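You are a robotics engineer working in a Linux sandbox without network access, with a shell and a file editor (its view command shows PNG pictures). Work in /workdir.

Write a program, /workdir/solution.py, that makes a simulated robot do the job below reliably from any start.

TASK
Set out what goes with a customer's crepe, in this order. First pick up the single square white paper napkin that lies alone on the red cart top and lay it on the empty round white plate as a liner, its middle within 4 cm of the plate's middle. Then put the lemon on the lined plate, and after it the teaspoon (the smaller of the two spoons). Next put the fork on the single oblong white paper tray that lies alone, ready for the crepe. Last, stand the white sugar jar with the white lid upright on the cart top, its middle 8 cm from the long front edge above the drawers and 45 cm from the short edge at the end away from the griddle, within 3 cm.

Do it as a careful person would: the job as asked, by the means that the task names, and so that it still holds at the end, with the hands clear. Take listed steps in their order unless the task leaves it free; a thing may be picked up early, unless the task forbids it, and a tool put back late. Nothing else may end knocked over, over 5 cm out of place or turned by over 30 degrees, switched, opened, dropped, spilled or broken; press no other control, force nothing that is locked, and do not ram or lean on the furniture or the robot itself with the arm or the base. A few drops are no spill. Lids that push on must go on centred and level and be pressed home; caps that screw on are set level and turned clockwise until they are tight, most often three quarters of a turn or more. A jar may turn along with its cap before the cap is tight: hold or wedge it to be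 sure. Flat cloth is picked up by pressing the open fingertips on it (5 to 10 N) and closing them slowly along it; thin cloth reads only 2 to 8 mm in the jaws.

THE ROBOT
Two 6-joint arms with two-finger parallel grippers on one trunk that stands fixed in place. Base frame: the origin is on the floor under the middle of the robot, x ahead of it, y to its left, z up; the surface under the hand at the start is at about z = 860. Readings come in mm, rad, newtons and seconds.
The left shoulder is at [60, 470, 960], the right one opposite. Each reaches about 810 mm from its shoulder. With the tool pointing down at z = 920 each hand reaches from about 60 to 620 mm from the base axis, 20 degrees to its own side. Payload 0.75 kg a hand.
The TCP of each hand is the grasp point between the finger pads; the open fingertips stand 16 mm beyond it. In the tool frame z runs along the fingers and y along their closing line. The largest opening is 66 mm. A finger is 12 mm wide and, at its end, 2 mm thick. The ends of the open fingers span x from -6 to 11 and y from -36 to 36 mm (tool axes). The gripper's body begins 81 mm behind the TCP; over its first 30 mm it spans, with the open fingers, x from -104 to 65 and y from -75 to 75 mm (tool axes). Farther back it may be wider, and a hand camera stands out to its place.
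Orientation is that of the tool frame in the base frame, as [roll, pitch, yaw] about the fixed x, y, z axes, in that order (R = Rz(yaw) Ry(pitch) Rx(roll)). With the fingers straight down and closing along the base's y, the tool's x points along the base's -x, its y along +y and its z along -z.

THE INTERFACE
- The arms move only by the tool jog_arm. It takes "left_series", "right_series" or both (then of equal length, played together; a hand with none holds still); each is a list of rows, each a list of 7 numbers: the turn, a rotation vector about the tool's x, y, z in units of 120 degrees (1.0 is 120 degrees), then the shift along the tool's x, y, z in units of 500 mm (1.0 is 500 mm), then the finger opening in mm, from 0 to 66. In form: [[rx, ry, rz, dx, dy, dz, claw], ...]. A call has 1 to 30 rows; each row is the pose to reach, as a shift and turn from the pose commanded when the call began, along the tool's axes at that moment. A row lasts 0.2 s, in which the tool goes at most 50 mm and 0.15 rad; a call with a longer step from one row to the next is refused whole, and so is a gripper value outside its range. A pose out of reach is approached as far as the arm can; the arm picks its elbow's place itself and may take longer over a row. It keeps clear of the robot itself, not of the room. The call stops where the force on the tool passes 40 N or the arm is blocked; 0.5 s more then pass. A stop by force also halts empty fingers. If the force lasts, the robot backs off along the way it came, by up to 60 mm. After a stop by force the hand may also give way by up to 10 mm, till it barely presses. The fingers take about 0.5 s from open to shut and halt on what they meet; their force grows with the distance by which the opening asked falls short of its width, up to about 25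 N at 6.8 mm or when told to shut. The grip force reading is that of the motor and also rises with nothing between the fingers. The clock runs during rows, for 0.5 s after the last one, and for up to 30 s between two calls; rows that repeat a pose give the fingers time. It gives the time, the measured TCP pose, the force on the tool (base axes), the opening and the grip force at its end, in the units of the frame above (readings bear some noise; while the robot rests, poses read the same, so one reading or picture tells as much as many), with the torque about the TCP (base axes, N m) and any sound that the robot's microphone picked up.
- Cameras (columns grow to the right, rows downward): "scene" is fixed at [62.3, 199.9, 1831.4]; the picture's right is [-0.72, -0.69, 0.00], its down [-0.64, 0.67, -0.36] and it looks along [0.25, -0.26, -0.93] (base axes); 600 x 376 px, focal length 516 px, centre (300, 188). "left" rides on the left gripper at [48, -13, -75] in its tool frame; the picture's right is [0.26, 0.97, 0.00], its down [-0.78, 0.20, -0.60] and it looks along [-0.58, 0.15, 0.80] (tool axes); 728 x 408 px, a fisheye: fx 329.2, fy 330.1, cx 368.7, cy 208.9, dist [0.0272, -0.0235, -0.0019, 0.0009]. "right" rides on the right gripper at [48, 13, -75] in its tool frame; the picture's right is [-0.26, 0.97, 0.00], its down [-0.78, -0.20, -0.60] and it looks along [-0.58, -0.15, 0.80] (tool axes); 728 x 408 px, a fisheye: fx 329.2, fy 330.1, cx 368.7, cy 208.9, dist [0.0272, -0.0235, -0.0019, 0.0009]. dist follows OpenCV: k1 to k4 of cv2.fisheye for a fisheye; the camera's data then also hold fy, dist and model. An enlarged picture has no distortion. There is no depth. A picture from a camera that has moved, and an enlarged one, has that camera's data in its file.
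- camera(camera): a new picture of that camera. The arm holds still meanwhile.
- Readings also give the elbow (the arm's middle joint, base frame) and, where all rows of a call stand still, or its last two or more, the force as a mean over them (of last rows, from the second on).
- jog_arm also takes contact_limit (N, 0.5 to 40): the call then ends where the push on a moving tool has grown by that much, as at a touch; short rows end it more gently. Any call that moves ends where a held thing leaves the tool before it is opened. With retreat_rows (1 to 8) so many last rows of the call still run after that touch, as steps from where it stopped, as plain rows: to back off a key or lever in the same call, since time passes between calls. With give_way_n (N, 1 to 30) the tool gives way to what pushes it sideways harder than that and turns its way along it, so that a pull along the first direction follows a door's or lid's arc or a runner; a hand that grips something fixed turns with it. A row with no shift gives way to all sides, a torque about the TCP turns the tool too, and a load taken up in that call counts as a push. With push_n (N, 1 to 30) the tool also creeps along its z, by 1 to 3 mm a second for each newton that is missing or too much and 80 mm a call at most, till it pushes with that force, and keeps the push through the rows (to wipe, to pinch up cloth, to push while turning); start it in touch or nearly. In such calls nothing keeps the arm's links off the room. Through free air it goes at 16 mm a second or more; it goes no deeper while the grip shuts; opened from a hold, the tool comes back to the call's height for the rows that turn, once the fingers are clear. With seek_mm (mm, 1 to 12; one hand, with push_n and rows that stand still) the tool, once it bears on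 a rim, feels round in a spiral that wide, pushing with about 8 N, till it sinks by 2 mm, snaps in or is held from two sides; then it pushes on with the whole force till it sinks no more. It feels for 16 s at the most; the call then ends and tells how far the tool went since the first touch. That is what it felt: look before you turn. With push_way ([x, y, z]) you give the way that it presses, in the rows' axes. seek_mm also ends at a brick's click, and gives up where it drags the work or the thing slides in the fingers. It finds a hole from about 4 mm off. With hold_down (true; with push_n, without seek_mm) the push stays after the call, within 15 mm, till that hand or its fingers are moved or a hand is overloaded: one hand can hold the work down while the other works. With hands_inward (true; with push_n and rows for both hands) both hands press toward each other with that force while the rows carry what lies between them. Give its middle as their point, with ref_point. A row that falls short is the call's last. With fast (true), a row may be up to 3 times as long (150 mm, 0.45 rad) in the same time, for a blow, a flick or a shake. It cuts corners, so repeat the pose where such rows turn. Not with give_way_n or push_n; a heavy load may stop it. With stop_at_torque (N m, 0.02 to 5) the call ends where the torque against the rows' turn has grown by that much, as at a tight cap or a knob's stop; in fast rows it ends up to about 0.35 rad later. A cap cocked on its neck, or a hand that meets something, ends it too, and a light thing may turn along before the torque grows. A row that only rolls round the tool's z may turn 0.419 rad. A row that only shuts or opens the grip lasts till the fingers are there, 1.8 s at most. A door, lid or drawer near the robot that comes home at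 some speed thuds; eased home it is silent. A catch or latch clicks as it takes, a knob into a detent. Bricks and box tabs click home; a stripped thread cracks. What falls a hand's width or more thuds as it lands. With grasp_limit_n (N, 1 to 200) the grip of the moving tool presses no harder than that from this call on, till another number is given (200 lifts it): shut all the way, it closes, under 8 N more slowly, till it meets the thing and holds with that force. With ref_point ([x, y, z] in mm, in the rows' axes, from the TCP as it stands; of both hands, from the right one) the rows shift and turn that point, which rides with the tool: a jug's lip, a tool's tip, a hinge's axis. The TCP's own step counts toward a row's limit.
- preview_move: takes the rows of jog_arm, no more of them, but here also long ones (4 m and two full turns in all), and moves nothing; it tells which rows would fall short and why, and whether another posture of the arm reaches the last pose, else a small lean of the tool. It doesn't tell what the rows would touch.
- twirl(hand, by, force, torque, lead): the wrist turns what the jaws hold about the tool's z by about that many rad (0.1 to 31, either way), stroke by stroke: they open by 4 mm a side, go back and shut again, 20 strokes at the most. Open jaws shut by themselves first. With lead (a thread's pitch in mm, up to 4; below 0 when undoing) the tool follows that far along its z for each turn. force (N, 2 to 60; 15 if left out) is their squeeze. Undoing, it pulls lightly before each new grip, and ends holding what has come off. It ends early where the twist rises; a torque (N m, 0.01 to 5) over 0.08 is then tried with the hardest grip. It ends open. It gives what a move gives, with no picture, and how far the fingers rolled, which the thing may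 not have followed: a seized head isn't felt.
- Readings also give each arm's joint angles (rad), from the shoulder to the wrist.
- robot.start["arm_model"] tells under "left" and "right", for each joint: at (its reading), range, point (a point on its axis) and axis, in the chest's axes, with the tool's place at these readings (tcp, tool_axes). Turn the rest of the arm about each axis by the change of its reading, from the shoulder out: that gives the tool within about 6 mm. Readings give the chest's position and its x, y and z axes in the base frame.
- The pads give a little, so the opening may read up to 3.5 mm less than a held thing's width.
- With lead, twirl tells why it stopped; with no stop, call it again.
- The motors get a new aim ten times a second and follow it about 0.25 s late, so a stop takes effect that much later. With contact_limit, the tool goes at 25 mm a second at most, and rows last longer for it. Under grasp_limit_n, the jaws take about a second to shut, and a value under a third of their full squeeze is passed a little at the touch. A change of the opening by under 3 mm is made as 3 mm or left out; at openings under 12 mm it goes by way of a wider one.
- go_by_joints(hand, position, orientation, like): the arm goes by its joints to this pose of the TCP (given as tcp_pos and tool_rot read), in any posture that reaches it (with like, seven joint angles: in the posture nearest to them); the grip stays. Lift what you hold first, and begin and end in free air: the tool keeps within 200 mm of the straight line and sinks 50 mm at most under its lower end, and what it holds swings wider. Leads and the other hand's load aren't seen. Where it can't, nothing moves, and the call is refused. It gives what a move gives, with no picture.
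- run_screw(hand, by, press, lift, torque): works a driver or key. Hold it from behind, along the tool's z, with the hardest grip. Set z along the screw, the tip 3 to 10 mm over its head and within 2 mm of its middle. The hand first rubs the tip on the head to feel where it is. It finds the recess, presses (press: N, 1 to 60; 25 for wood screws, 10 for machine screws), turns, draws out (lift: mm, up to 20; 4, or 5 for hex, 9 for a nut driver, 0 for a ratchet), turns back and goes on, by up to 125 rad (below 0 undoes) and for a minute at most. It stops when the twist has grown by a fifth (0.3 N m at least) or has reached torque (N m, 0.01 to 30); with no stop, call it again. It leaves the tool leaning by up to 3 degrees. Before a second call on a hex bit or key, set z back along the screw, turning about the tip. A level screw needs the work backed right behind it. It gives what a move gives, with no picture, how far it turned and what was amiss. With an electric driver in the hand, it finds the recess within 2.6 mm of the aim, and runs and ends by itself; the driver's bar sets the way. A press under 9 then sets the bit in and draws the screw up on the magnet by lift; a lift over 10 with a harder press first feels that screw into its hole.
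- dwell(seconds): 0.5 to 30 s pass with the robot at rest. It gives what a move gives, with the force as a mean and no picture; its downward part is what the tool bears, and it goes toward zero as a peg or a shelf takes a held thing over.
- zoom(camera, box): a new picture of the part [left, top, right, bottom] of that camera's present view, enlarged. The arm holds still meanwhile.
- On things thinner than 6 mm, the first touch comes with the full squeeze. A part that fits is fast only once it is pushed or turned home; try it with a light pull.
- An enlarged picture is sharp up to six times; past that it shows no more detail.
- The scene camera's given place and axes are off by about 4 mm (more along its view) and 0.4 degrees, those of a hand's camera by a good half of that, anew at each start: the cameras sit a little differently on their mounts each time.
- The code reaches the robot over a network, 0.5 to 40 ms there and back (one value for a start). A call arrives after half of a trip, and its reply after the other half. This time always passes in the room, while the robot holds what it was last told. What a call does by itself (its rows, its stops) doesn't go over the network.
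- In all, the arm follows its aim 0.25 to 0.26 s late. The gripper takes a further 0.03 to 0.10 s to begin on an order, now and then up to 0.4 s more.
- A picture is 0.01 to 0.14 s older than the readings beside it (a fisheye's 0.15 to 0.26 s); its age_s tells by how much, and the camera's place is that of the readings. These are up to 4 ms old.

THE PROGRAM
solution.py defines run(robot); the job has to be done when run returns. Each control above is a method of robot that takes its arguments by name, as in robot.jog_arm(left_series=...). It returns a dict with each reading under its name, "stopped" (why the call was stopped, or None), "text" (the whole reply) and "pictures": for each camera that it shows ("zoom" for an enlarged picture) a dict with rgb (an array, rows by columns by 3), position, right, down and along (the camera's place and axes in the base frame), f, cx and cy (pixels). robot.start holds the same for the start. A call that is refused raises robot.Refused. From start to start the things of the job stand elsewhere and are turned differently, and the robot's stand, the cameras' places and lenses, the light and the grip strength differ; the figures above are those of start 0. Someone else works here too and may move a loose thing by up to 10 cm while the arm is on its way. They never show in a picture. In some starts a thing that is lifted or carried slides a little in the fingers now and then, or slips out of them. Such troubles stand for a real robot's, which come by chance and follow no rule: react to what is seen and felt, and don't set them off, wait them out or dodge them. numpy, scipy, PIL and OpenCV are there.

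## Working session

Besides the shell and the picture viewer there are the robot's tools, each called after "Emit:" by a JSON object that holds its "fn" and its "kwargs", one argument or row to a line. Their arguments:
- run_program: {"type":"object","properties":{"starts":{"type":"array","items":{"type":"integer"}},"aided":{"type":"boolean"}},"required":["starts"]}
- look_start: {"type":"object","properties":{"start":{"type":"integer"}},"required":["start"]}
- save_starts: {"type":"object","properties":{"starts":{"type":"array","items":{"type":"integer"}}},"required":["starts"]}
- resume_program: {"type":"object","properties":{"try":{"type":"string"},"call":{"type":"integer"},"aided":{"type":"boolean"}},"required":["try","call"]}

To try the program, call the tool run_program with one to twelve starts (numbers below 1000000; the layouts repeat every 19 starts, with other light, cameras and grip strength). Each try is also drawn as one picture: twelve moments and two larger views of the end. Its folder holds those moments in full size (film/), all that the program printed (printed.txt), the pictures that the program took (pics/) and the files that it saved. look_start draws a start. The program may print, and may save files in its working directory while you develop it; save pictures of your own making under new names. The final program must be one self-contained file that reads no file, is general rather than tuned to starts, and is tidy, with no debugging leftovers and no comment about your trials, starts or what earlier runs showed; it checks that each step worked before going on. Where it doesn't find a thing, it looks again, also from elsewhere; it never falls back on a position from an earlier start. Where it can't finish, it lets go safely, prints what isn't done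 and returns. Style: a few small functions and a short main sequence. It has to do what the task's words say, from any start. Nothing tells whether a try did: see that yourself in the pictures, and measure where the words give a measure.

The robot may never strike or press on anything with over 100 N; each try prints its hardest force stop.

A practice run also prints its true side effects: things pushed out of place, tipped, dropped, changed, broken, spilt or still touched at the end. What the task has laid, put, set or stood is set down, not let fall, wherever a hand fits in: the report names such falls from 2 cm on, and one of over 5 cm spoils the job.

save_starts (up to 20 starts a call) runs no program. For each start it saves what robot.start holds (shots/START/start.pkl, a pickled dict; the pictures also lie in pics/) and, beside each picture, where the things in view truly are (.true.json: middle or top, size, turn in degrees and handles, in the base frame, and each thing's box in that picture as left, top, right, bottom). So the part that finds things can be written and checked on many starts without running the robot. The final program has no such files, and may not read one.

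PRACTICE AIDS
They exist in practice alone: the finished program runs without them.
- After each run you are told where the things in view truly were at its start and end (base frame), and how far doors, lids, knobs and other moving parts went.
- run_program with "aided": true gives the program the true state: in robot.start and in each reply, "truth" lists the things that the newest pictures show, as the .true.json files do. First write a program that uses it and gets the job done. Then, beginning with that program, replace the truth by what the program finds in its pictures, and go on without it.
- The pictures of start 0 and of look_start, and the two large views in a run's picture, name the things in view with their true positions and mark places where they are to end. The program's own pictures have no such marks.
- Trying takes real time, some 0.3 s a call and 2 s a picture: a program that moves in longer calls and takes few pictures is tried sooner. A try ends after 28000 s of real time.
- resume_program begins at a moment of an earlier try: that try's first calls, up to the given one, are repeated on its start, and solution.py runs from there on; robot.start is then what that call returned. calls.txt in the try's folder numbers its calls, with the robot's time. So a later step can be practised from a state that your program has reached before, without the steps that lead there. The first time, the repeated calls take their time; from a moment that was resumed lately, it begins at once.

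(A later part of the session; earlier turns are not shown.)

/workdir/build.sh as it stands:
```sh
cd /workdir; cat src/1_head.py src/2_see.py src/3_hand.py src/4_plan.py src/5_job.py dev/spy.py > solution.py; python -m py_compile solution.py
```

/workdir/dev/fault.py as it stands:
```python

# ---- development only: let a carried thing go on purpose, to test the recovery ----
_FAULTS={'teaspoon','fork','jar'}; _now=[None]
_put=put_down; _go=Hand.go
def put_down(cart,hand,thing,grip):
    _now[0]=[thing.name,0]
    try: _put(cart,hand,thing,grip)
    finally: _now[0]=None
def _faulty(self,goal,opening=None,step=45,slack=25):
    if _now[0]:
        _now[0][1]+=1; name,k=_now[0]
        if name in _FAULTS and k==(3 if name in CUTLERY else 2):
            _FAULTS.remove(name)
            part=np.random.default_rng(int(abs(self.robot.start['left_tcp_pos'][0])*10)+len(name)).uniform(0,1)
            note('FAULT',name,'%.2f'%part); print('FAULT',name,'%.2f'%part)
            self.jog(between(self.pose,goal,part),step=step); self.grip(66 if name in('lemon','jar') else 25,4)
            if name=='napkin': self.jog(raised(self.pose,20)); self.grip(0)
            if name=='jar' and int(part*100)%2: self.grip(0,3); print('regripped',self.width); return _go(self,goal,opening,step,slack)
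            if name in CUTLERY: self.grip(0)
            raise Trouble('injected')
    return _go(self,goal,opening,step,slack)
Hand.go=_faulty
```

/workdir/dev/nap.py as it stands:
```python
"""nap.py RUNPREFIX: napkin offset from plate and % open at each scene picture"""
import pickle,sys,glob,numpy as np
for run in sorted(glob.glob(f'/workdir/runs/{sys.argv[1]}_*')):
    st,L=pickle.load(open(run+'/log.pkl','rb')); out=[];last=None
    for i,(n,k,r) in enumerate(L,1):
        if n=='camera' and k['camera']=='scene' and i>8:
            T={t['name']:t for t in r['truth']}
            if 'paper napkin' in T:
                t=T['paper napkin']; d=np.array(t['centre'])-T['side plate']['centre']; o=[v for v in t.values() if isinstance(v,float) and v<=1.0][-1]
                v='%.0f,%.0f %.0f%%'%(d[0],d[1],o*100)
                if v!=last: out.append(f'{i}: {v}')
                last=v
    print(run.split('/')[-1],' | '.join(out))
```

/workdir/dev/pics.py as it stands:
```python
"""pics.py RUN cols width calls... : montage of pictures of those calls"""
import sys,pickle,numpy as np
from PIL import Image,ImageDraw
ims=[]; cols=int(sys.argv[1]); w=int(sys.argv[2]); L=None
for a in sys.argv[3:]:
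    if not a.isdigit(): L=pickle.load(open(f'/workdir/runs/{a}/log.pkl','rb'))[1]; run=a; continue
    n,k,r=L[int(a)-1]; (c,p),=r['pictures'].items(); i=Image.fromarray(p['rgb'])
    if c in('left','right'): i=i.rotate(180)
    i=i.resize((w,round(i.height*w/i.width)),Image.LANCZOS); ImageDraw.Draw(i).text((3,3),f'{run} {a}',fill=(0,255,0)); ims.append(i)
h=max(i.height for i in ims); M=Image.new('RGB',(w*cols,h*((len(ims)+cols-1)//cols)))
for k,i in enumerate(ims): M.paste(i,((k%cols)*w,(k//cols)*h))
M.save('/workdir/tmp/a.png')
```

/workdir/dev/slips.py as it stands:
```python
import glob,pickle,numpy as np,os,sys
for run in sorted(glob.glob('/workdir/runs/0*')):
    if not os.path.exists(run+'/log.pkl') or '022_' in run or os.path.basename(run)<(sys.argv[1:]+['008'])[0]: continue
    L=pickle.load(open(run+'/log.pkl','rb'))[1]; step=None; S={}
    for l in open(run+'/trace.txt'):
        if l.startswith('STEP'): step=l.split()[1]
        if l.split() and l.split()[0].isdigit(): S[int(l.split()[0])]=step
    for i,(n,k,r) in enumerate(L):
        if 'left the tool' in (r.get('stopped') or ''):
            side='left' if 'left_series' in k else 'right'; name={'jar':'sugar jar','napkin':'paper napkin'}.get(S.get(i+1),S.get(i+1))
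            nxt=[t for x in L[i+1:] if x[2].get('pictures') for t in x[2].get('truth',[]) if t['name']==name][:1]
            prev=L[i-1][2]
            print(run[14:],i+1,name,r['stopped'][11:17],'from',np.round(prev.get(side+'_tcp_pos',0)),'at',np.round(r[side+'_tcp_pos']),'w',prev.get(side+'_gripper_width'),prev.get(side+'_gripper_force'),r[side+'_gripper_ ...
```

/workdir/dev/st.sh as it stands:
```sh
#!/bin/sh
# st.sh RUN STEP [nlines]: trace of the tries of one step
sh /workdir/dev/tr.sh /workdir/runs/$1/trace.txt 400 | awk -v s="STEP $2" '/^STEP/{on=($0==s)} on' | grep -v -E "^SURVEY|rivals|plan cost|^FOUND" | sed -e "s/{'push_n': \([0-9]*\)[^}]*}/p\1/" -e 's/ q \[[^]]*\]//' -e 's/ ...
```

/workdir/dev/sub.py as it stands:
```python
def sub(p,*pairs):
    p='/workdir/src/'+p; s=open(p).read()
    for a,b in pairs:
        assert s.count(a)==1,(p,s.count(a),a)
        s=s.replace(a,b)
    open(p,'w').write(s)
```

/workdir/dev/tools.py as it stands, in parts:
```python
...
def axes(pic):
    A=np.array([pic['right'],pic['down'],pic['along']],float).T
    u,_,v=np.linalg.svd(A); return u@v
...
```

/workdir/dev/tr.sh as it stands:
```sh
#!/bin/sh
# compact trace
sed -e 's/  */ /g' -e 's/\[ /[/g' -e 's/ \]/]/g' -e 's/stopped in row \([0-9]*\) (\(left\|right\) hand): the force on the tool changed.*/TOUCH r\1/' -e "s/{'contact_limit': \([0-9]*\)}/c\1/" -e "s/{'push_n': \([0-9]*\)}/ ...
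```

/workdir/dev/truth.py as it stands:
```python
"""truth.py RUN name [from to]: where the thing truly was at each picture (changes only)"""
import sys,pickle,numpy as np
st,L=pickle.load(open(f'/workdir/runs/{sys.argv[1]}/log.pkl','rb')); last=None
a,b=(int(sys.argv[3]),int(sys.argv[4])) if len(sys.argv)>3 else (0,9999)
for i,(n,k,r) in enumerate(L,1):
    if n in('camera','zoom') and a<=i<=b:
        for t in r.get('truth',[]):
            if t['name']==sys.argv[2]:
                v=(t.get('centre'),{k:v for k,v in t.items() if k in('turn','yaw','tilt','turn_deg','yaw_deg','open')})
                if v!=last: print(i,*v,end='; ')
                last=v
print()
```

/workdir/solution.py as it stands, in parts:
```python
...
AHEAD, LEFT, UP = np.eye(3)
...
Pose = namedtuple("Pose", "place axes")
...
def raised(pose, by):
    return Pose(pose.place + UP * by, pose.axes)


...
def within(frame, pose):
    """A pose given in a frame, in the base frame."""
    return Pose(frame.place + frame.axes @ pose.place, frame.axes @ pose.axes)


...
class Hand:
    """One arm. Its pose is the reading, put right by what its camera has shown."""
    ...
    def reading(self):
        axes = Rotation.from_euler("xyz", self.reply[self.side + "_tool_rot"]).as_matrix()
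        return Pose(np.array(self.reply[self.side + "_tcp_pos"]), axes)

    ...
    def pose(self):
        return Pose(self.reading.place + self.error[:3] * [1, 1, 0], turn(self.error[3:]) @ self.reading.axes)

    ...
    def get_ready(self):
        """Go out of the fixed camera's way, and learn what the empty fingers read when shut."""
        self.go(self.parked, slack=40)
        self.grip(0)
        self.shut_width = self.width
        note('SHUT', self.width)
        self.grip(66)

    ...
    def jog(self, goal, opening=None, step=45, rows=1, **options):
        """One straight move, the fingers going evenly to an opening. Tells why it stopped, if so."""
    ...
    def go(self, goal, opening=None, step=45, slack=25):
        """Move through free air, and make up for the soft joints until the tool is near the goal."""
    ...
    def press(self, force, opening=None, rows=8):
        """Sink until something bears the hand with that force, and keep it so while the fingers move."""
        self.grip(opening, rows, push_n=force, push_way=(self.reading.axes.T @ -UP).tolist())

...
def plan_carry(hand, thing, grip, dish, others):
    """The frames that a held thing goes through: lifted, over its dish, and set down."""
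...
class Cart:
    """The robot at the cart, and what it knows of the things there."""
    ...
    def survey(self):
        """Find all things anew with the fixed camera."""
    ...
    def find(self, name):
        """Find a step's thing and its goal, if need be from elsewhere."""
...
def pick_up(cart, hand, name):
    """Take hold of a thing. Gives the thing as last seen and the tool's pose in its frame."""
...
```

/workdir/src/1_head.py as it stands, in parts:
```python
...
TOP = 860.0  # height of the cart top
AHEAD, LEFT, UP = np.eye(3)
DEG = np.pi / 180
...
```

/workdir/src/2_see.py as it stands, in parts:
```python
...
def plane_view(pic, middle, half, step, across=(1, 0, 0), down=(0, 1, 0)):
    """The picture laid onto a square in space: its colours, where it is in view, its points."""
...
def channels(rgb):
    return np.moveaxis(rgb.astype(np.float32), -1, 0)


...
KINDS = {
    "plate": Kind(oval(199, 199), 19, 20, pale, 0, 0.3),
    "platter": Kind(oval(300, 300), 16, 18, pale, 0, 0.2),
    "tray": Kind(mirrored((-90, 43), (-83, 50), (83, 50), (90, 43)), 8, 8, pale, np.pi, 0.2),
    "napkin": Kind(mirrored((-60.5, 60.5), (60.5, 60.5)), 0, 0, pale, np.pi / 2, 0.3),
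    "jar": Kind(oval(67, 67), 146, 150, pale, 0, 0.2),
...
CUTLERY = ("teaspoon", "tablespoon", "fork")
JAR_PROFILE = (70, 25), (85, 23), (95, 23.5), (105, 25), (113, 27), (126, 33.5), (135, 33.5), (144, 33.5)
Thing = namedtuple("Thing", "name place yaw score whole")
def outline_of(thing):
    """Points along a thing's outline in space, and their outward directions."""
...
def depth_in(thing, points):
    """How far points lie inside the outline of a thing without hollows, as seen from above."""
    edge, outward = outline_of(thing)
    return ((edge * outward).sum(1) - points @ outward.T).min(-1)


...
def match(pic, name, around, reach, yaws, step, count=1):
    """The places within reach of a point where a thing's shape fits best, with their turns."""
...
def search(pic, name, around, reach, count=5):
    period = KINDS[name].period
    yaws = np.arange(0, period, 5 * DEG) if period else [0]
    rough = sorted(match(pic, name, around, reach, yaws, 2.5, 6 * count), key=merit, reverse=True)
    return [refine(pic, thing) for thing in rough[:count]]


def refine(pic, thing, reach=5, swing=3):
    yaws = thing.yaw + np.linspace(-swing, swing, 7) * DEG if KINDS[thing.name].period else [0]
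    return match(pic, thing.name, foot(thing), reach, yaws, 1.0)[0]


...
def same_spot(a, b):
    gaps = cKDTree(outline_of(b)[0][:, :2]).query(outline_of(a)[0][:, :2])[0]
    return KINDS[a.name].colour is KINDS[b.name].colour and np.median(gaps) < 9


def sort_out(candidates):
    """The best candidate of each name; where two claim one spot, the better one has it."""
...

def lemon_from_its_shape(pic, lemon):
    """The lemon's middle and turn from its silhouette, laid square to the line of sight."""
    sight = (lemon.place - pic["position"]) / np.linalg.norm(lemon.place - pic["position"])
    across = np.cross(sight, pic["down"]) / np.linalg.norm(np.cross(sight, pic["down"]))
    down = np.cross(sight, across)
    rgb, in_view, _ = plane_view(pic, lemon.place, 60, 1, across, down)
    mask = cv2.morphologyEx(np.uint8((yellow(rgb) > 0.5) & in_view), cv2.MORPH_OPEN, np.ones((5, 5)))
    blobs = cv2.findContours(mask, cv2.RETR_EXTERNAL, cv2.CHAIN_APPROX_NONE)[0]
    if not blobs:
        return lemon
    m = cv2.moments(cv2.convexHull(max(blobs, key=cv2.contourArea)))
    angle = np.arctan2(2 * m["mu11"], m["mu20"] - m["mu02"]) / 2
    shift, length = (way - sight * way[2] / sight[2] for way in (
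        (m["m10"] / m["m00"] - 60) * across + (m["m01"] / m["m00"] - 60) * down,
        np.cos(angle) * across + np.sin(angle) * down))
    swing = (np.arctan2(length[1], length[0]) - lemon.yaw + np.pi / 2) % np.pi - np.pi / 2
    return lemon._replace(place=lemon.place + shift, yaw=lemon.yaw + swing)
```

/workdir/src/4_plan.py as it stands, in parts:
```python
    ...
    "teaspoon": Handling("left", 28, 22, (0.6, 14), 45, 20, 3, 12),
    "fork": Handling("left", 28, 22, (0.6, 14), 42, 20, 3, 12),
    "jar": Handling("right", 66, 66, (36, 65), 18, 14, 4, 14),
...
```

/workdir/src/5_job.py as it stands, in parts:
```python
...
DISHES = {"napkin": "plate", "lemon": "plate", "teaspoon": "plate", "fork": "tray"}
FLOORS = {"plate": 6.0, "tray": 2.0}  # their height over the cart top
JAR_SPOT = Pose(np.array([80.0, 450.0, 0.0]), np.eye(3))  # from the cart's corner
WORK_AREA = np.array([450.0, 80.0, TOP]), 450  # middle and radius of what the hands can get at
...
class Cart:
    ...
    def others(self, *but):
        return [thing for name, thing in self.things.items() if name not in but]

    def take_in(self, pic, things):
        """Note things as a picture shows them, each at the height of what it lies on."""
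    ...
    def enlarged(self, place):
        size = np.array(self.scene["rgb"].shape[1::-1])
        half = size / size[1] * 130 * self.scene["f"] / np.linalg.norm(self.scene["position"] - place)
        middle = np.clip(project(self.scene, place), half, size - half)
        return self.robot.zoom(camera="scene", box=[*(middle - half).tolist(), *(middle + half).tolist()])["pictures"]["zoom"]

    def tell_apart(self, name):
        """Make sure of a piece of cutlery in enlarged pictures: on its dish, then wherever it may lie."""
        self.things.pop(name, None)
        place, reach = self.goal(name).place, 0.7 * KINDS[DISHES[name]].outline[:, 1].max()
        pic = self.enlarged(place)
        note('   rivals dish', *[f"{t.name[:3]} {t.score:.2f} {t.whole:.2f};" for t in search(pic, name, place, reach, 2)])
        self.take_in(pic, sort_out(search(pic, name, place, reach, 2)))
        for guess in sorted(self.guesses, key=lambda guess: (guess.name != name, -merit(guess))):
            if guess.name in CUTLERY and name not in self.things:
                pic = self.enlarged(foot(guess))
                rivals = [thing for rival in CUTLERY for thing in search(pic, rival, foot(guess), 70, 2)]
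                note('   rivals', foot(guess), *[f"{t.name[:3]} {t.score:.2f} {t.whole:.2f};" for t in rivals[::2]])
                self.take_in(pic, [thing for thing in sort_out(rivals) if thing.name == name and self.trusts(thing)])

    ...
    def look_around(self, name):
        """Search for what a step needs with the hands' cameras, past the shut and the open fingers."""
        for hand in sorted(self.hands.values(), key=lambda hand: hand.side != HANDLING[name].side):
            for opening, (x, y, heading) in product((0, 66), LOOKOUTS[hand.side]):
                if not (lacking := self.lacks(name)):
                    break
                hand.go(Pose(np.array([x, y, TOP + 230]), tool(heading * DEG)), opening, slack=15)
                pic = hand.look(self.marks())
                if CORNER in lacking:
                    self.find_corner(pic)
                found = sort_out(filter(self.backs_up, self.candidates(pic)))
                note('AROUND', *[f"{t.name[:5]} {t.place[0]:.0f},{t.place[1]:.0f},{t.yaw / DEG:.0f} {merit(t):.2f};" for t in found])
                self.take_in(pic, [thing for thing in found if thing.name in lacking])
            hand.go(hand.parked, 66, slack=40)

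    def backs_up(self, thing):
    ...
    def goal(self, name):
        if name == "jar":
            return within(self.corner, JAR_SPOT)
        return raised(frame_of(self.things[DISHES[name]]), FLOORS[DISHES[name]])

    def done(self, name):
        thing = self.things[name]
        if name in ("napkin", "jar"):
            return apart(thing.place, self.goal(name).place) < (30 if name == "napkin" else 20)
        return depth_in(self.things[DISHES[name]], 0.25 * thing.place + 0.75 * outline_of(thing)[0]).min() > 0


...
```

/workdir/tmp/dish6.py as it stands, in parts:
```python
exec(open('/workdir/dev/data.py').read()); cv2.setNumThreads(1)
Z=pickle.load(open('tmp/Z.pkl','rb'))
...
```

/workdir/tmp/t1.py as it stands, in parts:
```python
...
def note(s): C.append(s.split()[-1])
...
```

```bash
cd /workdir; python dev/slips.py 024 | cut -c1-200; cat > tmp/e4.py <<'E'
import sys; sys.path.insert(0,'/workdir/dev')
from sub import sub
sub('4_plan.py',('(0.6, 14), 42, 20','(0.6, 14), 32, 20'))
sub('2_see.py',('''def lemon_from_its_shape(''','''def cutlery_on(pic, name, dish):
    """A piece of cutlery on a white dish. Only steel is black there, however much of it the napkin hides."""
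    rgb, _, points = plane_view(pic, dish.place, 100, 1)
    r, inside = channels(rgb)[0], depth_in(dish, points) > 10
    black = points[inside & (r < 0.3 * np.median(r[inside]))]
    note('   black', name, len(black))
    if len(black) < 70:
        return []
    middle = black.mean(0) * [1, 1, 0] + UP * (TOP + FLOORS[dish.name])
    rough = match(pic, name, middle, 50, np.arange(0, 360, 4) * DEG, 1.5, 4)
    return [max((refine(pic, thing) for thing in rough), key=lambda thing: thing.score)]


def lemon_from_its_shape('''),
('JAR_PROFILE = ','FLOORS = {"plate": 6.0, "tray": 2.0}  # their height over the cart top\nJAR_PROFILE = '))
sub('5_job.py',
('FLOORS = {"plate": 6.0, "tray": 2.0}  # their height over the cart top\n',''),
('''        place, reach = self.goal(name).place, 0.7 * KINDS[DISHES[name]].outline[:, 1].max()
        pic = self.enlarged(place)
        note('   rivals dish', *[f"{t.name[:3]} {t.score:.2f} {t.whole:.2f};" for t in search(pic, name, place, reach, 2)])
        self.take_in(pic, sort_out(search(pic, name, place, reach, 2)))
''','''        pic = self.enlarged(self.goal(name).place)
        self.take_in(pic, cutlery_on(pic, name, self.things[DISHES[name]]))
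'''),
('''                self.take_in(pic, [thing for thing in found if thing.name in lacking])
''','''                self.take_in(pic, [thing for thing in found if thing.name in lacking
                                   and not any(same_spot(thing, other) for other in self.others())])
'''),
('0.25 * thing.place + 0.75 * outline_of(thing)[0]','0.3 * thing.place + 0.7 * outline_of(thing)[0]'))
E
python tmp/e4.py; sh build.sh
```

```text
025_start215 123 fork row 2  from [365.  95. 885.] at [366.  93. 897.] w 5.4 32.9 0.0 [([366.0, 108.0, 871.0], -89.0, 0)]
025_start216 109 fork row 4  from [343. 142. 886.] at [348. 139. 917.] w 6.1 32.7 0.0 [([343.0, 153.0, 871.0], -97.0, 0)]
026_start218 209 sugar jar row 2  from [ 293. -153.  972.] at [ 287. -155.  946.] w 57.7 30.9 44.4 [([455.0, -92.0, 928.0], -67.0, 0)]
```

```bash
cd /workdir; python dev/nap.py 026; grep -h creased runs/026_start213/trace.txt | head -3; grep -h "^FOUND.*napkin" runs/02[1-6]*/trace.txt | grep "whole=0)" | sed 's/.*off //' | sort -n | tr '\n' ' '; grep -n "camera {'camera': 'scene'}" runs/026_start213/trace.txt | head -3
```

```text
026_start212 30: -1,-1 85%
026_start213 31: -1,23 57% | 54: -2,-6 51% | 83: -3,-7 51% | 201: -3,-6 52% | 242: -5,-7 51% | 311: -172,-224 50%
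026_start217 30: 2,-2 81% | 55: 2,-2 80% | 109: 1,-2 78%
026_start218 32: 2,-1 85% | 60: 2,1 84% | 131: 2,2 83%
026_start219 32: 0,-4 83% | 63: -1,-3 82% | 111: 0,-9 83% | 132: 5,-14 83% | 163: 4,-8 82%
026_start220 31: -1,0 84% | 62: -1,-1 85% | 107: 0,-1 83% | 146: 0,0 82%
   creased [163.2 111.4] area 13526.0 shade 0.909
   creased [155.8 120. ] area 14176.0 shade 0.860
0 2 2 3 3 3 3 3 4 4 4 6 6 6 6 6 6 6 6 7 7 7 7 7 8 8 8 8 9 10 11 11 12 12 14 16 30 91 162 183 9:7 camera {'camera': 'scene'} 
46:31 camera {'camera': 'scene'} 
82:54 camera {'camera': 'scene'} 
```

```bash
cd /workdir; sh dev/st.sh 026_start213 napkin 26 | cut -c1-110; python dev/truth.py 026_start213 "paper napkin" 0 54;  python dev/truth.py 025_start213 "paper napkin" 0 54; grep -n camera runs/026_start213/trace.txt | head -9 | cut -d' ' -f1 | tr '\n' ' '; python dev/pics.py 3 430 026_start213 12 16 22 24 31 54
```

```text
STEP napkin
8 23.4 l [291.9 322.9 1058.4] F [-8.6 3.8 -5.8] w 66.0 0.0 
 high err [1.7 -9.3 2.4] [-3.3 0.8 2.6]
10 24.9 l [295.8 334. 981.1] F [0.8 0. 6.1] w 66.0 0.1 
 closer napkin [294.5 325. 860.] [-0.5 0. 0.] 0 0.64 0.21 err [2.2 -9. 2.5] [-3.2 0.8 3.6]
12 26.7 l [293.5 334. 914.8] F [1.6 0.2 6.6] w 29.9 0.0 
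13 28.0 l [292.2 333.4 886.4] F [0.6 -0.7 6.7] w 29.9 0.2 
14 30.4 l [293.6 332.2 877.1] F [-0.5 0.5 5.4] w 29.9 0.1 p7 
 bare napkin 0.000
16 35.2 l [293.9 332.6 877.2] F [-4.1 3.7 12.5] w 1.7 20.3 p7 
 grasp off [3.1 -0.4 1.2]
17 37.5 l [288.8 335.8 949.6] F [1.1 -2.2 -8.9] w 1.7 19.3 
18 38.7 l [295.8 333.2 962.4] F [0.4 -1.2 -9.1] w 1.7 19.1 
19 41.0 l [481.2 313.6 972.6] F [-15. 4.6 -4.6] w 1.7 20.0 
20 41.9 l [483.1 313.1 961.5] F [-12.5 5.1 -3.3] w 1.7 20.2 
 over err [4.7 -7.3 1.8] [-3. 0.6 4.6]
22 44.2 l [485.7 311.7 899.8] F [2.2 0.3 5.9] w 1.5 19.1 
23 45.1 l [482.4 311.9 894.7] F [3.7 -0.8 5.7] w 1.5 20.4 
 bare plate 0.000
25 47.6 l [484.6 310.8 883.4] F [-0.6 1.4 10.7] w 1.7 20.5 p7 
26 55.7 l [483.7 308.4 883.5] F [-3.6 0.6 7.8] w 33.8 0.1 p7 
 put off [1.7 -2.6 0.3]
27 57.2 l [477.6 311.7 894.7] F [-0.4 -1.5 -8.6] w 34.0 0.1 
28 58.6 l [480.3 312.6 953.7] F [0.5 -0.7 -7.9] w 34.0 0.0 
29 60.1 l [448.7 325.5 1061.7] F [0.2 -1.3 -7.1] w 34.0 0.1 
30 63.2 l [30.5 237.9 1119.9] F [2.6 8.1 -9.1] w 63.8 0.0 
7 [290.0, 330.0, 860.0] {}; 15 [292.0, 329.0, 860.0] {}; 21 [483.0, 311.0, 930.0] {}; 24 [483.0, 317.0, 876.0] {}; 31 [479.0, 333.0, 875.0] {}; 39 [480.0, 331.0, 876.0] {}; 45 [479.0, 306.0, 957.0] {}; 47 [481.0, 305.0, 888.0] {}; 54 [478.0, 304.0, 875.0] {}; 
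7 [290.0, 330.0, 860.0] {}; 15 [291.0, 329.0, 860.0] {}; 28 [296.0, 333.0, 864.0] {}; 36 [297.0, 332.0, 864.0] {}; 42 [481.0, 309.0, 941.0] {}; 44 [483.0, 313.0, 880.0] {}; 51 [481.0, 311.0, 871.0] {}; 
9:7 16:9 19:11 24:15 33:21 37:24 46:31 53:33 56:35 Traceback (most recent call last):
  File "/workdir/dev/pics.py", line 7, in <module>
    n,k,r=L[int(a)-1]; (c,p),=r['pictures'].items(); i=Image.fromarray(p['rgb'])
                       ^^^^^^
ValueError: not enough values to unpack (expected 1, got 0)
```

View /workdir/tmp/a.png

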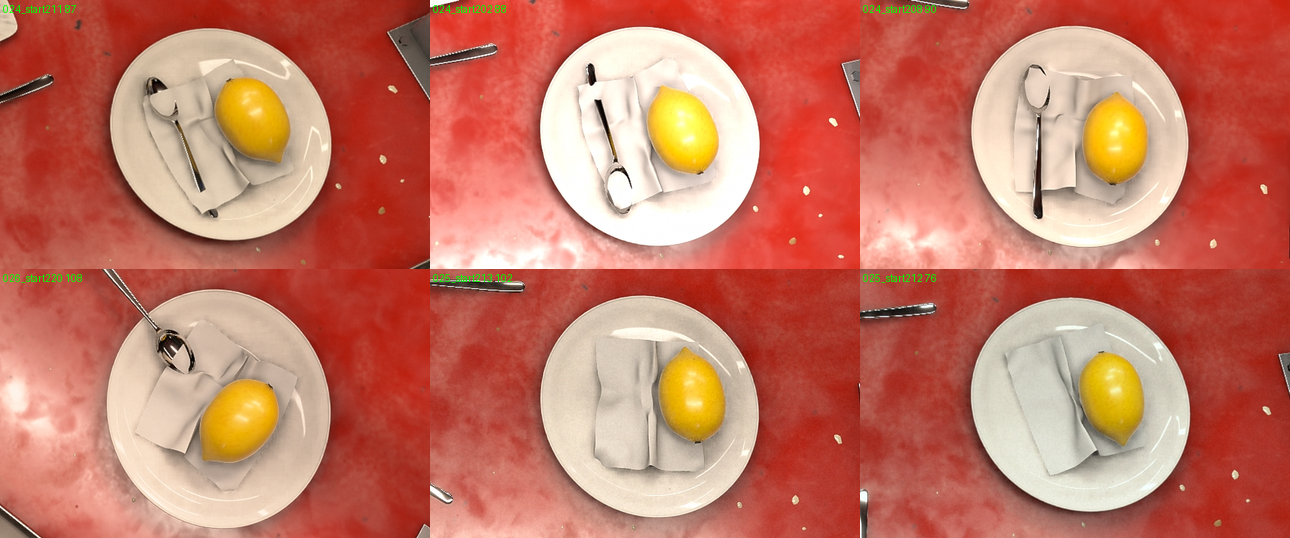

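```bash
cd /workdir; python dev/pics.py 2 600 026_start213 21 24 026_start212 21 23 || python dev/pics.py 2 600 026_start213 21 24; python - <<'E'
import pickle,glob,numpy as np
for run in sorted(glob.glob('/workdir/runs/02[1346]*')):
    L=pickle.load(open(run+'/log.pkl','rb'))[1]; out=[]
    for i,(n,k,r) in enumerate(L[:33],1):
        if n=='camera' and i>17:
            for t in r['truth']:
                if t['name']=='paper napkin':
                    c=np.array(t['corners']) if 'corners' in t else np.array([v for v in t.values() if isinstance(v,list) and len(v)==4 and isinstance(v[0],list)][0])
                    o=[v for v in t.values() if isinstance(v,float) and v<=1.0][-1]
                    p=np.array(L[i-2][2].get('left_tcp_pos',[0,0,0]))
                    cy=np.sort(c[:,1]); m=t['centre'][1]
                    out.append(f"z{p[2]:.0f} low{c[:,2].min():.0f} y{cy[:2].mean()-p[1]:.0f},{cy[2:].mean()-p[1]:.0f}" if k['camera']=='left' else f'{o*100:.0f}%')
    print(run[14:17],run[23:],' | '.join(out))
E
```

```text
021 103 z963 low908 y-29,34 | z896 low866 y-44,41 | 85% | z1059 low866 y106,203
021 115 z962 low908 y-27,42 | z892 low866 y-43,45 | 88% | z1058 low866 y49,151
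021 166 z966 low889 y-18,25 | z894 low866 y-48,37 | 79% | z1062 low866 y90,180
021 18 z966 low907 y-31,32 | z894 low866 y-45,45 | 85% | z1060 low866 y65,166
021 30 z963 low899 y-33,22 | z890 low866 y-43,47 | 84% | z1060 low866 y52,148
021 37 z962 low903 y-37,27 | z897 low866 y-43,43 | 88% | z1056 low866 y62,162
023 100 z965 low905 y-44,19 | z897 low866 y-49,38 | 88% | z1066 low866 y20,120
023 104 z964 low905 y-30,32 | z894 low866 y-37,49 | 87% | z1055 low873 y58,156
023 111 z963 low896 y-30,24 | z895 low866 y-39,51 | 85% | z1060 low866 y59,161
023 115 z964 low902 y-42,21 | z899 low866 y-39,40 | 81% | z1059 low871 y50,148
023 118 z965 low904 y-36,25 | z896 low866 y-44,43 | 86% | z1060 low866 y92,191
023 130 z964 low896 y-29,28 | z898 low866 y-36,50 | 83% | z1056 low870 y57,155
024 200 z963 low903 y-20,42 | z896 low866 y-41,43 | 83% | z1063 low866 y44,140
024 201 z965 low904 y-32,28 | z900 low866 y-40,44 | 81% | z1060 low866 y64,160
024 202 z965 low899 y-30,28 | z899 low866 y-35,47 | 83% | z1061 low866 y50,145
024 203 z962 low908 y-35,32 | z894 low866 y-44,45 | 85% | z1058 low866 y67,164
024 204 z968 low920 y-43,34 | z896 low866 y-46,42 | 88% | z1057 low871 y86,182
024 205 z964 low905 y-29,28 | z897 low866 y-37,47 | 85% | z1060 low866 y34,134
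024 206 z963 low905 y-33,33 | z894 low866 y-39,52 | 89% | z1059 low866 y55,157
024 207 z963 low904 y-30,24 | z895 low866 y-40,45 | 86% | z1058 low866 y66,164
024 208 z964 low909 y-38,42 | z900 low866 y-47,44 | 84% | z1058 low870 y65,165
024 209 z964 low904 y-27,36 | z896 low866 y-44,40 | 85% | z1057 low866 y10,109
024 210 z963 low911 y-31,41 | z899 low866 y-44,43 | 88% | z1058 low866 y30,134
024 211 z966 low905 y-26,38 | z895 low866 y-45,43 | 85% | z1056 low871 y30,133
026 212 z966 low904 y-34,27 | z897 low866 y-37,45 | 85% | z1057 low866 y83,182
026 213 z962 low903 y-31,24 | z895 low867 y-26,47 | 57% | z1055 low870 y-47,24
026 217 z963 low903 y-19,25 | z899 low866 y-41,41 | 81% | z1061 low866 y101,191
026 218 z962 low910 y-32,40 | z892 low866 y-42,48 | 85%
026 219 z962 low906 y-27,24 | z892 low866 y-44,43 | 83%
026 220 z965 low895 y-27,20 | z895 low866 y-42,45 | 84% | z1056 low869 y48,146
```

View /workdir/tmp/a.png

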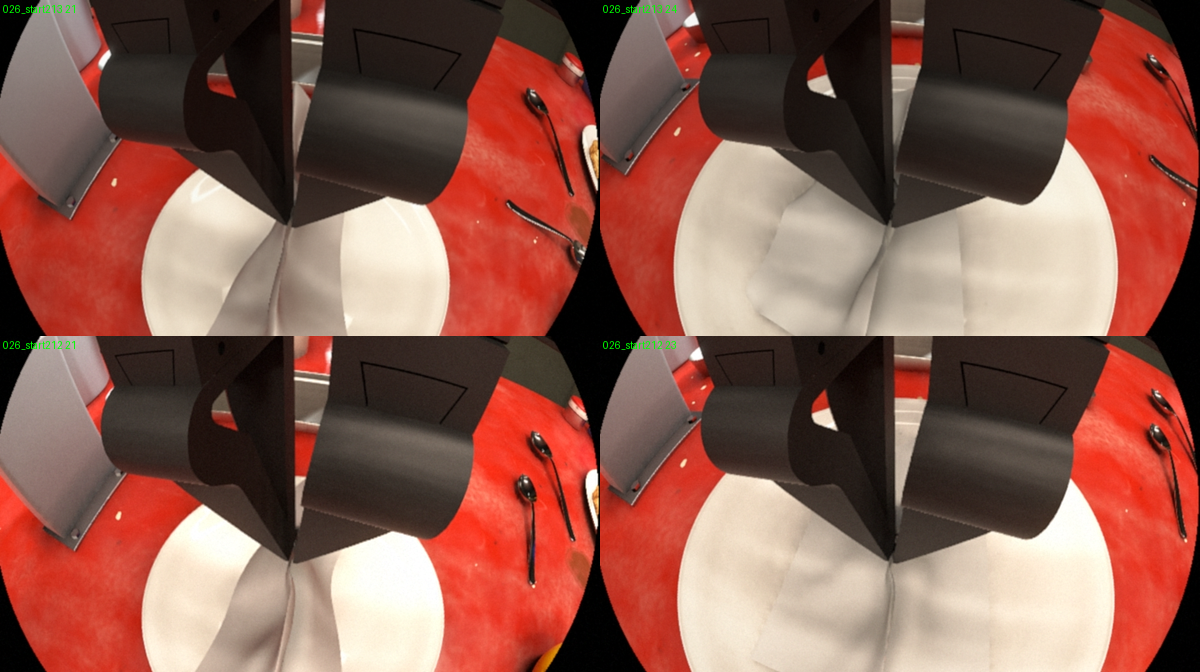

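```bash
cd /workdir; cat > dev/naptest.py <<'E'

def _spread(r,hand):
    t=[t for t in r['truth'] if t['name']=='paper napkin'][0]
    c=np.array([v for v in t.values() if isinstance(v,list) and len(v)==4 and isinstance(v[0],list)][0])
    o=[v for v in t.values() if isinstance(v,float) and v<=1.0][-1]
    y=np.sort(c[:,1])-hand.pose.place[1]
    return '%.0f%%[%.0f %.0f %.0f %.0f]'%(o*100,*y)
def _descend(hand,goal,sway,step,period=1):
    shift=hand.reading.axes.T@(goal.place-hand.pose.place); n=int(np.ceil(np.linalg.norm(shift)/step))
    rows=[[0,0,0,*((shift*(i+1)/n+AHEAD*sway*(-1)**(i//period))/500),0] for i in range(n)]+[[0,0,0,*(shift/500),0]]*2
    hand.reply=hand.robot.jog_arm(left_series=np.array(rows).tolist())
def _cycles(robot,hand,top,variants,rng=None):
    out=[]
    for k,(sway,step,period) in enumerate(variants):
        off=np.array([*rng.uniform(-8,8,2),0]) if rng else np.zeros(3)
        hand.go(Pose(top.place+off,top.axes),step=20,slack=7)
        low=Pose(top.place*[1,1,0]+off+UP*895,top.axes)
        _descend(hand,low,sway,step,period); hand.go(low,step=10,slack=5)
        out.append(f'{sway}/{step}/{period}:'+_spread(robot.camera(camera='left'),hand))
    print(' '.join(out))
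def run(robot):
    if robot.start['time']>5:
        hand=Hand(robot,'left'); hand.opening=0
        _cycles(robot,hand,hand.pose,eval(VARIANTS))
        return
    cart=Cart(robot)
    for hand in cart.hands.values(): hand.get_ready()
    cart.survey(); cart.find('napkin'); hand=cart.hands['left']
    thing,grip=pick_up(cart,hand,'napkin')
    frames=plan_carry(hand,thing,grip,cart.goal('napkin'),cart.others('napkin','tray'))
    lifted,over,spot=(within(f,grip) for f in frames)
    hand.go(lifted,step=12,slack=7); hand.go(over,step=25,slack=7)
    _cycles(robot,hand,over,eval(VARIANTS),np.random.default_rng(int(over.place[0]*10)))
E
cp solution.py tmp/good.py; sh build.sh; cat dev/naptest.py >> solution.py; echo 'VARIANTS="[(0,10,1),(0,10,1),(12,5,1),(0,10,1),(12,5,2),(0,5,1),(0,25,1),(0,10,1),(12,5,2)]"' >> solution.py
```

```text
(no output)
```

Emit:
{"fn": "resume_program", "kwargs": {
  "try": "026_start213",
  "call": 20,
  "aided": true
}}

```text
start 213: the program ran to its end; ended at 100 s after 45 calls; force stops 0; side effects: napkin is still touched; picture: runs/027_start213/film.png
truly, at the start (base frame, mm): paper napkin middle [290.0, 330.0, 860.0], its own corners [[227.0, 388.0, 860.0], [232.0, 267.0, 860.0], [353.0, 272.0, 860.0], [348.0, 393.0, 860.0]], 100% lying open; side plate middle [480.0, 310.0, 870.0], turned -90.0 degrees; lemon middle [440.0, 50.0, 888.0], turned -85.0 degrees; teaspoon middle [538.0, 70.0, 867.0], turned -117.0 degrees; fork middle [370.0, 100.0, 871.0], turned -90.0 degrees; paper tray middle [270.0, 100.0, 864.0], turned 0.0 degrees; sugar jar middle [450.0, -50.0, 928.0], turned -90.0 degrees; cart front strip top [320.0, 590.0, 860.0], turned -90.0 degrees; white sugar lid middle [450.0,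 -50.0, 994.0], turned -90.0 degrees; crepe griddle plug middle [510.0, 593.0, 978.0], turned -180.0 degrees; crepe middle [620.0, -200.0, 866.0], its own corners [[534.0, -114.0, 866.0], [533.0, -287.0, 866.0], [707.0, -287.0, 866.0], [695.0, -99.0, 866.0]], 100% lying open; crepe platter middle [620.0, -200.0, 869.0], turned -90.0 degrees; crepe griddle cord middle [511.0, 744.0, 875.0]; steel ladle tray middle [715.0, 347.0, 868.0], turned -89.0 degrees
truly, at the end (base frame, mm): paper napkin middle [485.0, 315.0, 875.0], its own corners [[426.0, 356.0, 866.0], [438.0, 260.0, 866.0], [553.0, 297.0, 871.0], [538.0, 352.0, 867.0]], 66% lying open; side plate middle [480.0, 310.0, 870.0], turned -90.0 degrees; lemon middle [440.0, 50.0, 888.0], turned -85.0 degrees; teaspoon middle [538.0, 70.0, 867.0], turned -117.0 degrees; fork middle [370.0, 100.0, 871.0], turned -90.0 degrees; paper tray middle [270.0, 100.0, 864.0], turned 0.0 degrees; sugar jar middle [450.0, -50.0, 928.0], turned -90.0 degrees; cart front strip top [320.0, 590.0, 860.0], turned -90.0 degrees; steel ladle tray middle [715.0, 347.0, 868.0], turned -89.0 degrees; crepe griddle plug middle [510.0, 593.0, 978.0], turned -180.0 degrees; top cart chest drawer middle [452.0, 590.0, 743.0], slid to 0.0 (shut 0.0, open 475.0); oil dish middle [680.0, 590.0, 875.0], turned -90.0 degrees; ramekin middle [830.0, 270.0, 883.0], turned -90.0 degrees; white sugar lid middle [450.0, -50.0, 994.0], turned -90.0 degrees; spoon middle [690.0, 10.0, 869.0], turned 2.0 degrees; ramekin middle [840.0, 150.0, 883.0], turned -90.0 degrees
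truly, parts that move: top cart chest drawer slides from 0 (shut) to 475 (open) mm: 0 at the start, 0 to 0 on the way, 0 at the end
0/10/1:67%[-55 -16 37 46] 0/10/1:67%[-56 -16 40 42] 12/5/1:67%[-56 -17 39 42] 0/10/1:68%[-56 -18 41 43] 12/5/2:67%[-54 -17 40 41] 0/5/1:69%[-57 -18 41 41] 0/25/1:68%[-57 -18 41 41] 0/10/1:67%[-56 -17 41 42] 12/5/2:66%[-54 -17 41 42]
```

```bash
cd /workdir; python - <<'E'
import pickle,glob,numpy as np
from scipy.spatial.transform import Rotation as R
for run in sorted(glob.glob('/workdir/runs/02[46]*'))+glob.glob('/workdir/runs/021_start166'):
    L=pickle.load(open(run+'/log.pkl','rb'))[1]; out=[]
    idx=[i for i,(n,k,r) in enumerate(L[:33]) if n=='camera' and i>17]
    for i in idx[:2]:
        t=[t for t in L[i][2]['truth'] if t['name']=='paper napkin'][0]
        c=np.array([v for v in t.values() if isinstance(v,list) and len(v)==4 and isinstance(v[0],list)][0])-[*t['centre'][:2],L[i-1][2]['left_tcp_pos'][2]-16]
        out.append(' '.join('%.0f,%.0f,%.0f'%tuple(p) if i==idx[0] else '%.0f'%p[1] for p in c))
    g=[x[2] for x in L[:19] if x[0]=='jog_arm' and x[1].get('push_n')][-1]
    print(run[14:17],run[23:],' | '.join(out),'F',g['left_gripper_force'])
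E
```

```text
024 200 63,-21,-40 52,41,-32 -64,33,-15 -57,-28,-44 | -34 49 35 -51 F 25.2
024 201 64,-26,-30 55,33,-45 -65,26,-37 -52,-35,-40 | -36 47 37 -49 F 33.3
024 202 64,-26,-31 52,32,-50 -65,19,-36 -53,-40,-28 | -34 55 29 -47 F 19.9
024 203 63,-30,-31 58,32,-38 -61,32,-31 -56,-40,-32 | -42 46 42 -48 F 23.1
024 204 64,-35,-15 55,43,-32 -64,34,-29 -53,-43,-32 | -39 49 42 -47 F 14.5
024 205 59,24,-44 -59,28,-44 -55,-26,-40 60,-36,-20 | -41 42 43 -43 F 33.1
024 206 58,-32,-33 55,36,-42 -63,23,-40 -51,-40,-32 | -40 47 44 -50 F 32.8
024 207 60,-25,-36 58,29,-43 -62,20,-41 -60,-33,-26 | -42 41 42 -46 F 33.0
024 208 62,-29,-38 52,40,-39 -61,43,-6 -54,-48,-23 | -43 47 43 -49 F 29.9
024 209 56,29,-36 -58,41,-17 -57,-31,-44 61,-25,-40 | -39 40 44 -46 F 33.0
024 210 63,-28,-32 56,33,-35 -58,44,-14 -54,-40,-36 | -41 37 46 -50 F 28.0
024 211 59,35,-24 -59,38,-24 -57,-23,-46 62,-32,-34 | -43 44 45 -45 F 26.5
026 212 60,-32,-29 57,24,-46 -62,33,-33 -53,-33,-39 | -30 45 42 -48 F 33.2
026 213 65,-18,-34 56,24,-42 -61,28,-34 -53,-39,-36 | -18 40 43 -44 F 20.3
026 217 58,17,-44 -61,30,-31 -58,-27,-43 56,-15,7 | -33 39 45 -47 F 24.5
026 218 62,-28,-36 57,38,-33 -62,37,-23 -57,-40,-29 | -39 49 42 -49 F 33.1
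026 219 63,-21,-39 55,33,-38 -64,18,-35 -57,-30,-40 | -42 47 42 -43 F 25.7
026 220 55,20,-54 -65,21,-40 -56,-24,-40 62,-30,-31 | -45 46 40 -43 F 33.3
021 166 50,-17,-61 54,30,-42 -61,19,-29 -56,-20,-48 | -44 43 38 -45 F 30.1
```

```bash
cd /workdir; python - <<'E'
import pickle,numpy as np
L=pickle.load(open('/workdir/runs/026_start213/log.pkl','rb'))[1]
for i in (15,21,24,31,54):
    t=[t for t in L[i-1][2]['truth'] if t['name']=='paper napkin'][0]; print(i,{k:v for k,v in t.items() if k not in('name','size','box')})
E
python dev/pics.py 2 600 026_start213 39 84
```

```text
15 {'centre': [292.0, 329.0, 860.0], 'corners': [[354.0, 270.0, 860.0], [350.0, 391.0, 860.0], [229.0, 387.0, 860.0], [233.0, 266.0, 860.0]], 'top_z': 860.0, 'own_corners': [[229.0, 387.0, 860.0], [233.0, 266.0, 860.0], [354.0, 270.0, 860.0], [350.0, 391.0, 860.0]], 'lies_open': 1.0}
21 {'centre': [483.0, 311.0, 930.0], 'corners': [[548.0, 293.0, 912.0], [539.0, 335.0, 903.0], [422.0, 339.0, 911.0], [430.0, 272.0, 909.0]], 'top_z': 962.0, 'own_corners': [[422.0, 339.0, 911.0], [430.0, 272.0, 909.0], [548.0, 293.0, 912.0], [539.0, 335.0, 903.0]], 'lies_open': 0.4}
24 {'centre': [483.0, 317.0, 876.0], 'corners': [[549.0, 299.0, 868.0], [525.0, 357.0, 889.0], [427.0, 360.0, 867.0], [431.0, 273.0, 871.0]], 'top_z': 905.0, 'own_corners': [[427.0, 360.0, 867.0], [431.0, 273.0, 871.0], [549.0, 299.0, 868.0], [525.0, 357.0, 889.0]], 'lies_open': 0.57}
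31 {'centre': [479.0, 333.0, 875.0], 'corners': [[545.0, 315.0, 870.0], [518.0, 370.0, 897.0], [423.0, 377.0, 876.0], [427.0, 290.0, 878.0]], 'top_z': 900.0, 'own_corners': [[423.0, 377.0, 876.0], [427.0, 290.0, 878.0], [545.0, 315.0, 870.0], [518.0, 370.0, 897.0]], 'lies_open': 0.57}
54 {'centre': [478.0, 304.0, 875.0], 'corners': [[525.0, 334.0, 888.0], [445.0, 360.0, 871.0], [429.0, 272.0, 895.0], [533.0, 264.0, 882.0]], 'top_z': 904.0, 'own_corners': [[445.0, 360.0, 871.0], [429.0, 272.0, 895.0], [533.0, 264.0, 882.0], [525.0, 334.0, 888.0]], 'lies_open': 0.51}
```

View /workdir/tmp/a.png

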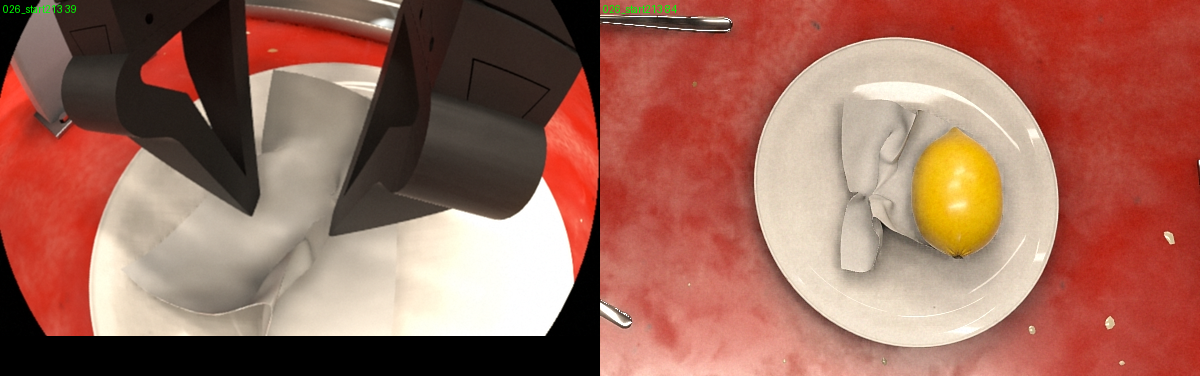

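```bash
cd /workdir; for p in 011 012 013 014 021 023; do python dev/nap.py $p | awk '{printf "%s>%s ", $4, $NF}'; echo; done
```

```text
81%>79% 94%>53% 78%>80% 87%>86% 88%>87% 85%>84% 
88%>85% 87%>83% 86%>85% 85%>83% 85%>68% 83%>67% 
88%>85% 84%>79% 92%>81% 70%>66% 84%>83% 86%>77% 
82%>80% 84%>84% 90%>75% 84%>86% 83%>83% 82%>83% 
85%>82% 88%>87% 79%>79% 85%>85% 84%>82% 88%>87% 
88%>89% 87%>88% 85%>79% 81%>83% 86%>85% 83%>75% 
```

```bash
cd /workdir; cat > dev/naptest2.py <<'E'

def run(robot):
    hand=Hand(robot,'left'); hand.opening=0
    def show(tag):
        r=robot.camera(camera='left'); t=[t for t in r['truth'] if t['name']=='paper napkin'][0]; print(tag,t['centre'],t['lies_open'],t['top_z'],hand.reply['left_force'],end='; ')
    for f,o,rows in SEQ:
        if f: hand.press(f,o,rows=rows)
        else: hand.jog(raised(hand.pose,rows),o)
        show((f,o))
    hand.jog(raised(hand.pose,80),step=15); show('end')
E
sh build.sh; cat dev/naptest2.py >> solution.py; echo 'SEQ=[(13,0,10),(13,16,6),(13,34,8),(13,50,8)]' >> solution.py
```

```text
(no output)
```

Emit:
{"fn": "resume_program", "kwargs": {
  "try": "026_start213",
  "call": 23,
  "aided": true
}}

```text
start 213: the program ran to its end; ended at 57 s after 10 calls; force stops 0; side effects: none; picture: runs/028_start213/film.png
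truly, at the start (base frame, mm): paper napkin middle [290.0, 330.0, 860.0], its own corners [[227.0, 388.0, 860.0], [232.0, 267.0, 860.0], [353.0, 272.0, 860.0], [348.0, 393.0, 860.0]], 100% lying open; side plate middle [480.0, 310.0, 870.0], turned -90.0 degrees; lemon middle [440.0, 50.0, 888.0], turned -85.0 degrees; teaspoon middle [538.0, 70.0, 867.0], turned -117.0 degrees; fork middle [370.0, 100.0, 871.0], turned -90.0 degrees; paper tray middle [270.0, 100.0, 864.0], turned 0.0 degrees; sugar jar middle [450.0, -50.0, 928.0], turned -90.0 degrees; cart front strip top [320.0, 590.0, 860.0], turned -90.0 degrees; white sugar lid middle [450.0, -50.0, 994.0], turned -90.0 degrees; crepe griddle plug middle [510.0, 593.0, 978.0], turned -180.0 degrees; crepe middle [620.0, -200.0, 866.0], its own corners [[534.0, -114.0, 866.0], [533.0, -287.0, 866.0], [707.0, -287.0, 866.0], [695.0, -99.0, 866.0]], 100% lying open; crepe platter middle [620.0, -200.0, 869.0], turned -90.0 degrees; crepe griddle cord middle [511.0, 744.0, 875.0]; steel ladle tray middle [715.0, 347.0, 868.0], turned -89.0 degrees
truly, at the end (base frame, mm): paper napkin middle [479.0, 341.0, 875.0], its own corners [[424.0, 385.0, 879.0], [428.0, 297.0, 870.0], [546.0, 324.0, 869.0], [519.0, 379.0, 897.0]], 56% lying open; side plate middle [480.0, 310.0, 870.0], turned -90.0 degrees; lemon middle [440.0, 50.0, 888.0], turned -85.0 degrees; teaspoon middle [538.0, 70.0, 867.0], turned -117.0 degrees; fork middle [370.0, 100.0, 871.0], turned -90.0 degrees; paper tray middle [270.0, 100.0, 864.0], turned 0.0 degrees; sugar jar middle [450.0, -50.0, 928.0], turned -90.0 degrees; cart front strip top [320.0, 590.0, 860.0], turned -90.0 degrees; steel ladle tray middle [715.0, 347.0, 868.0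], turned -89.0 degrees; crepe griddle plug middle [510.0, 593.0, 978.0], turned -180.0 degrees; top cart chest drawer middle [452.0, 590.0, 743.0], slid to 0.0 (shut 0.0, open 475.0); oil dish middle [680.0, 590.0, 875.0], turned -90.0 degrees; ramekin middle [830.0, 270.0, 883.0], turned -90.0 degrees; white sugar lid middle [450.0, -50.0, 994.0], turned -90.0 degrees; spoon middle [690.0, 10.0, 869.0], turned 2.0 degrees; ramekin middle [840.0, 150.0, 883.0], turned -90.0 degrees
truly, parts that move: top cart chest drawer slides from 0 (shut) to 475 (open) mm: 0 at the start, 0 to 0 on the way, 0 at the end
(13, 0) [486.0, 315.0, 875.0] 0.53 902.0 [3.4, -0.9, 15.8]; (13, 16) [486.0, 319.0, 874.0] 0.54 902.0 [1.0, -2.5, 18.2]; (13, 34) [486.0, 327.0, 874.0] 0.54 901.0 [3.3, -4.5, 20.1]; (13, 50) [486.0, 335.0, 874.0] 0.54 901.0 [8.8, -5.4, 19.2]; end [479.0, 341.0, 875.0] 0.56 902.0 [-0.5, 0.1, -8.7];
```

```bash
cd /workdir; sed -i "s/_FAULTS={'teaspoon','fork','jar'}/_FAULTS={'teaspoon','fork'}/" dev/fault.py; sh build.sh; cat dev/fault.py >> solution.py
```

```text
(no output)
```

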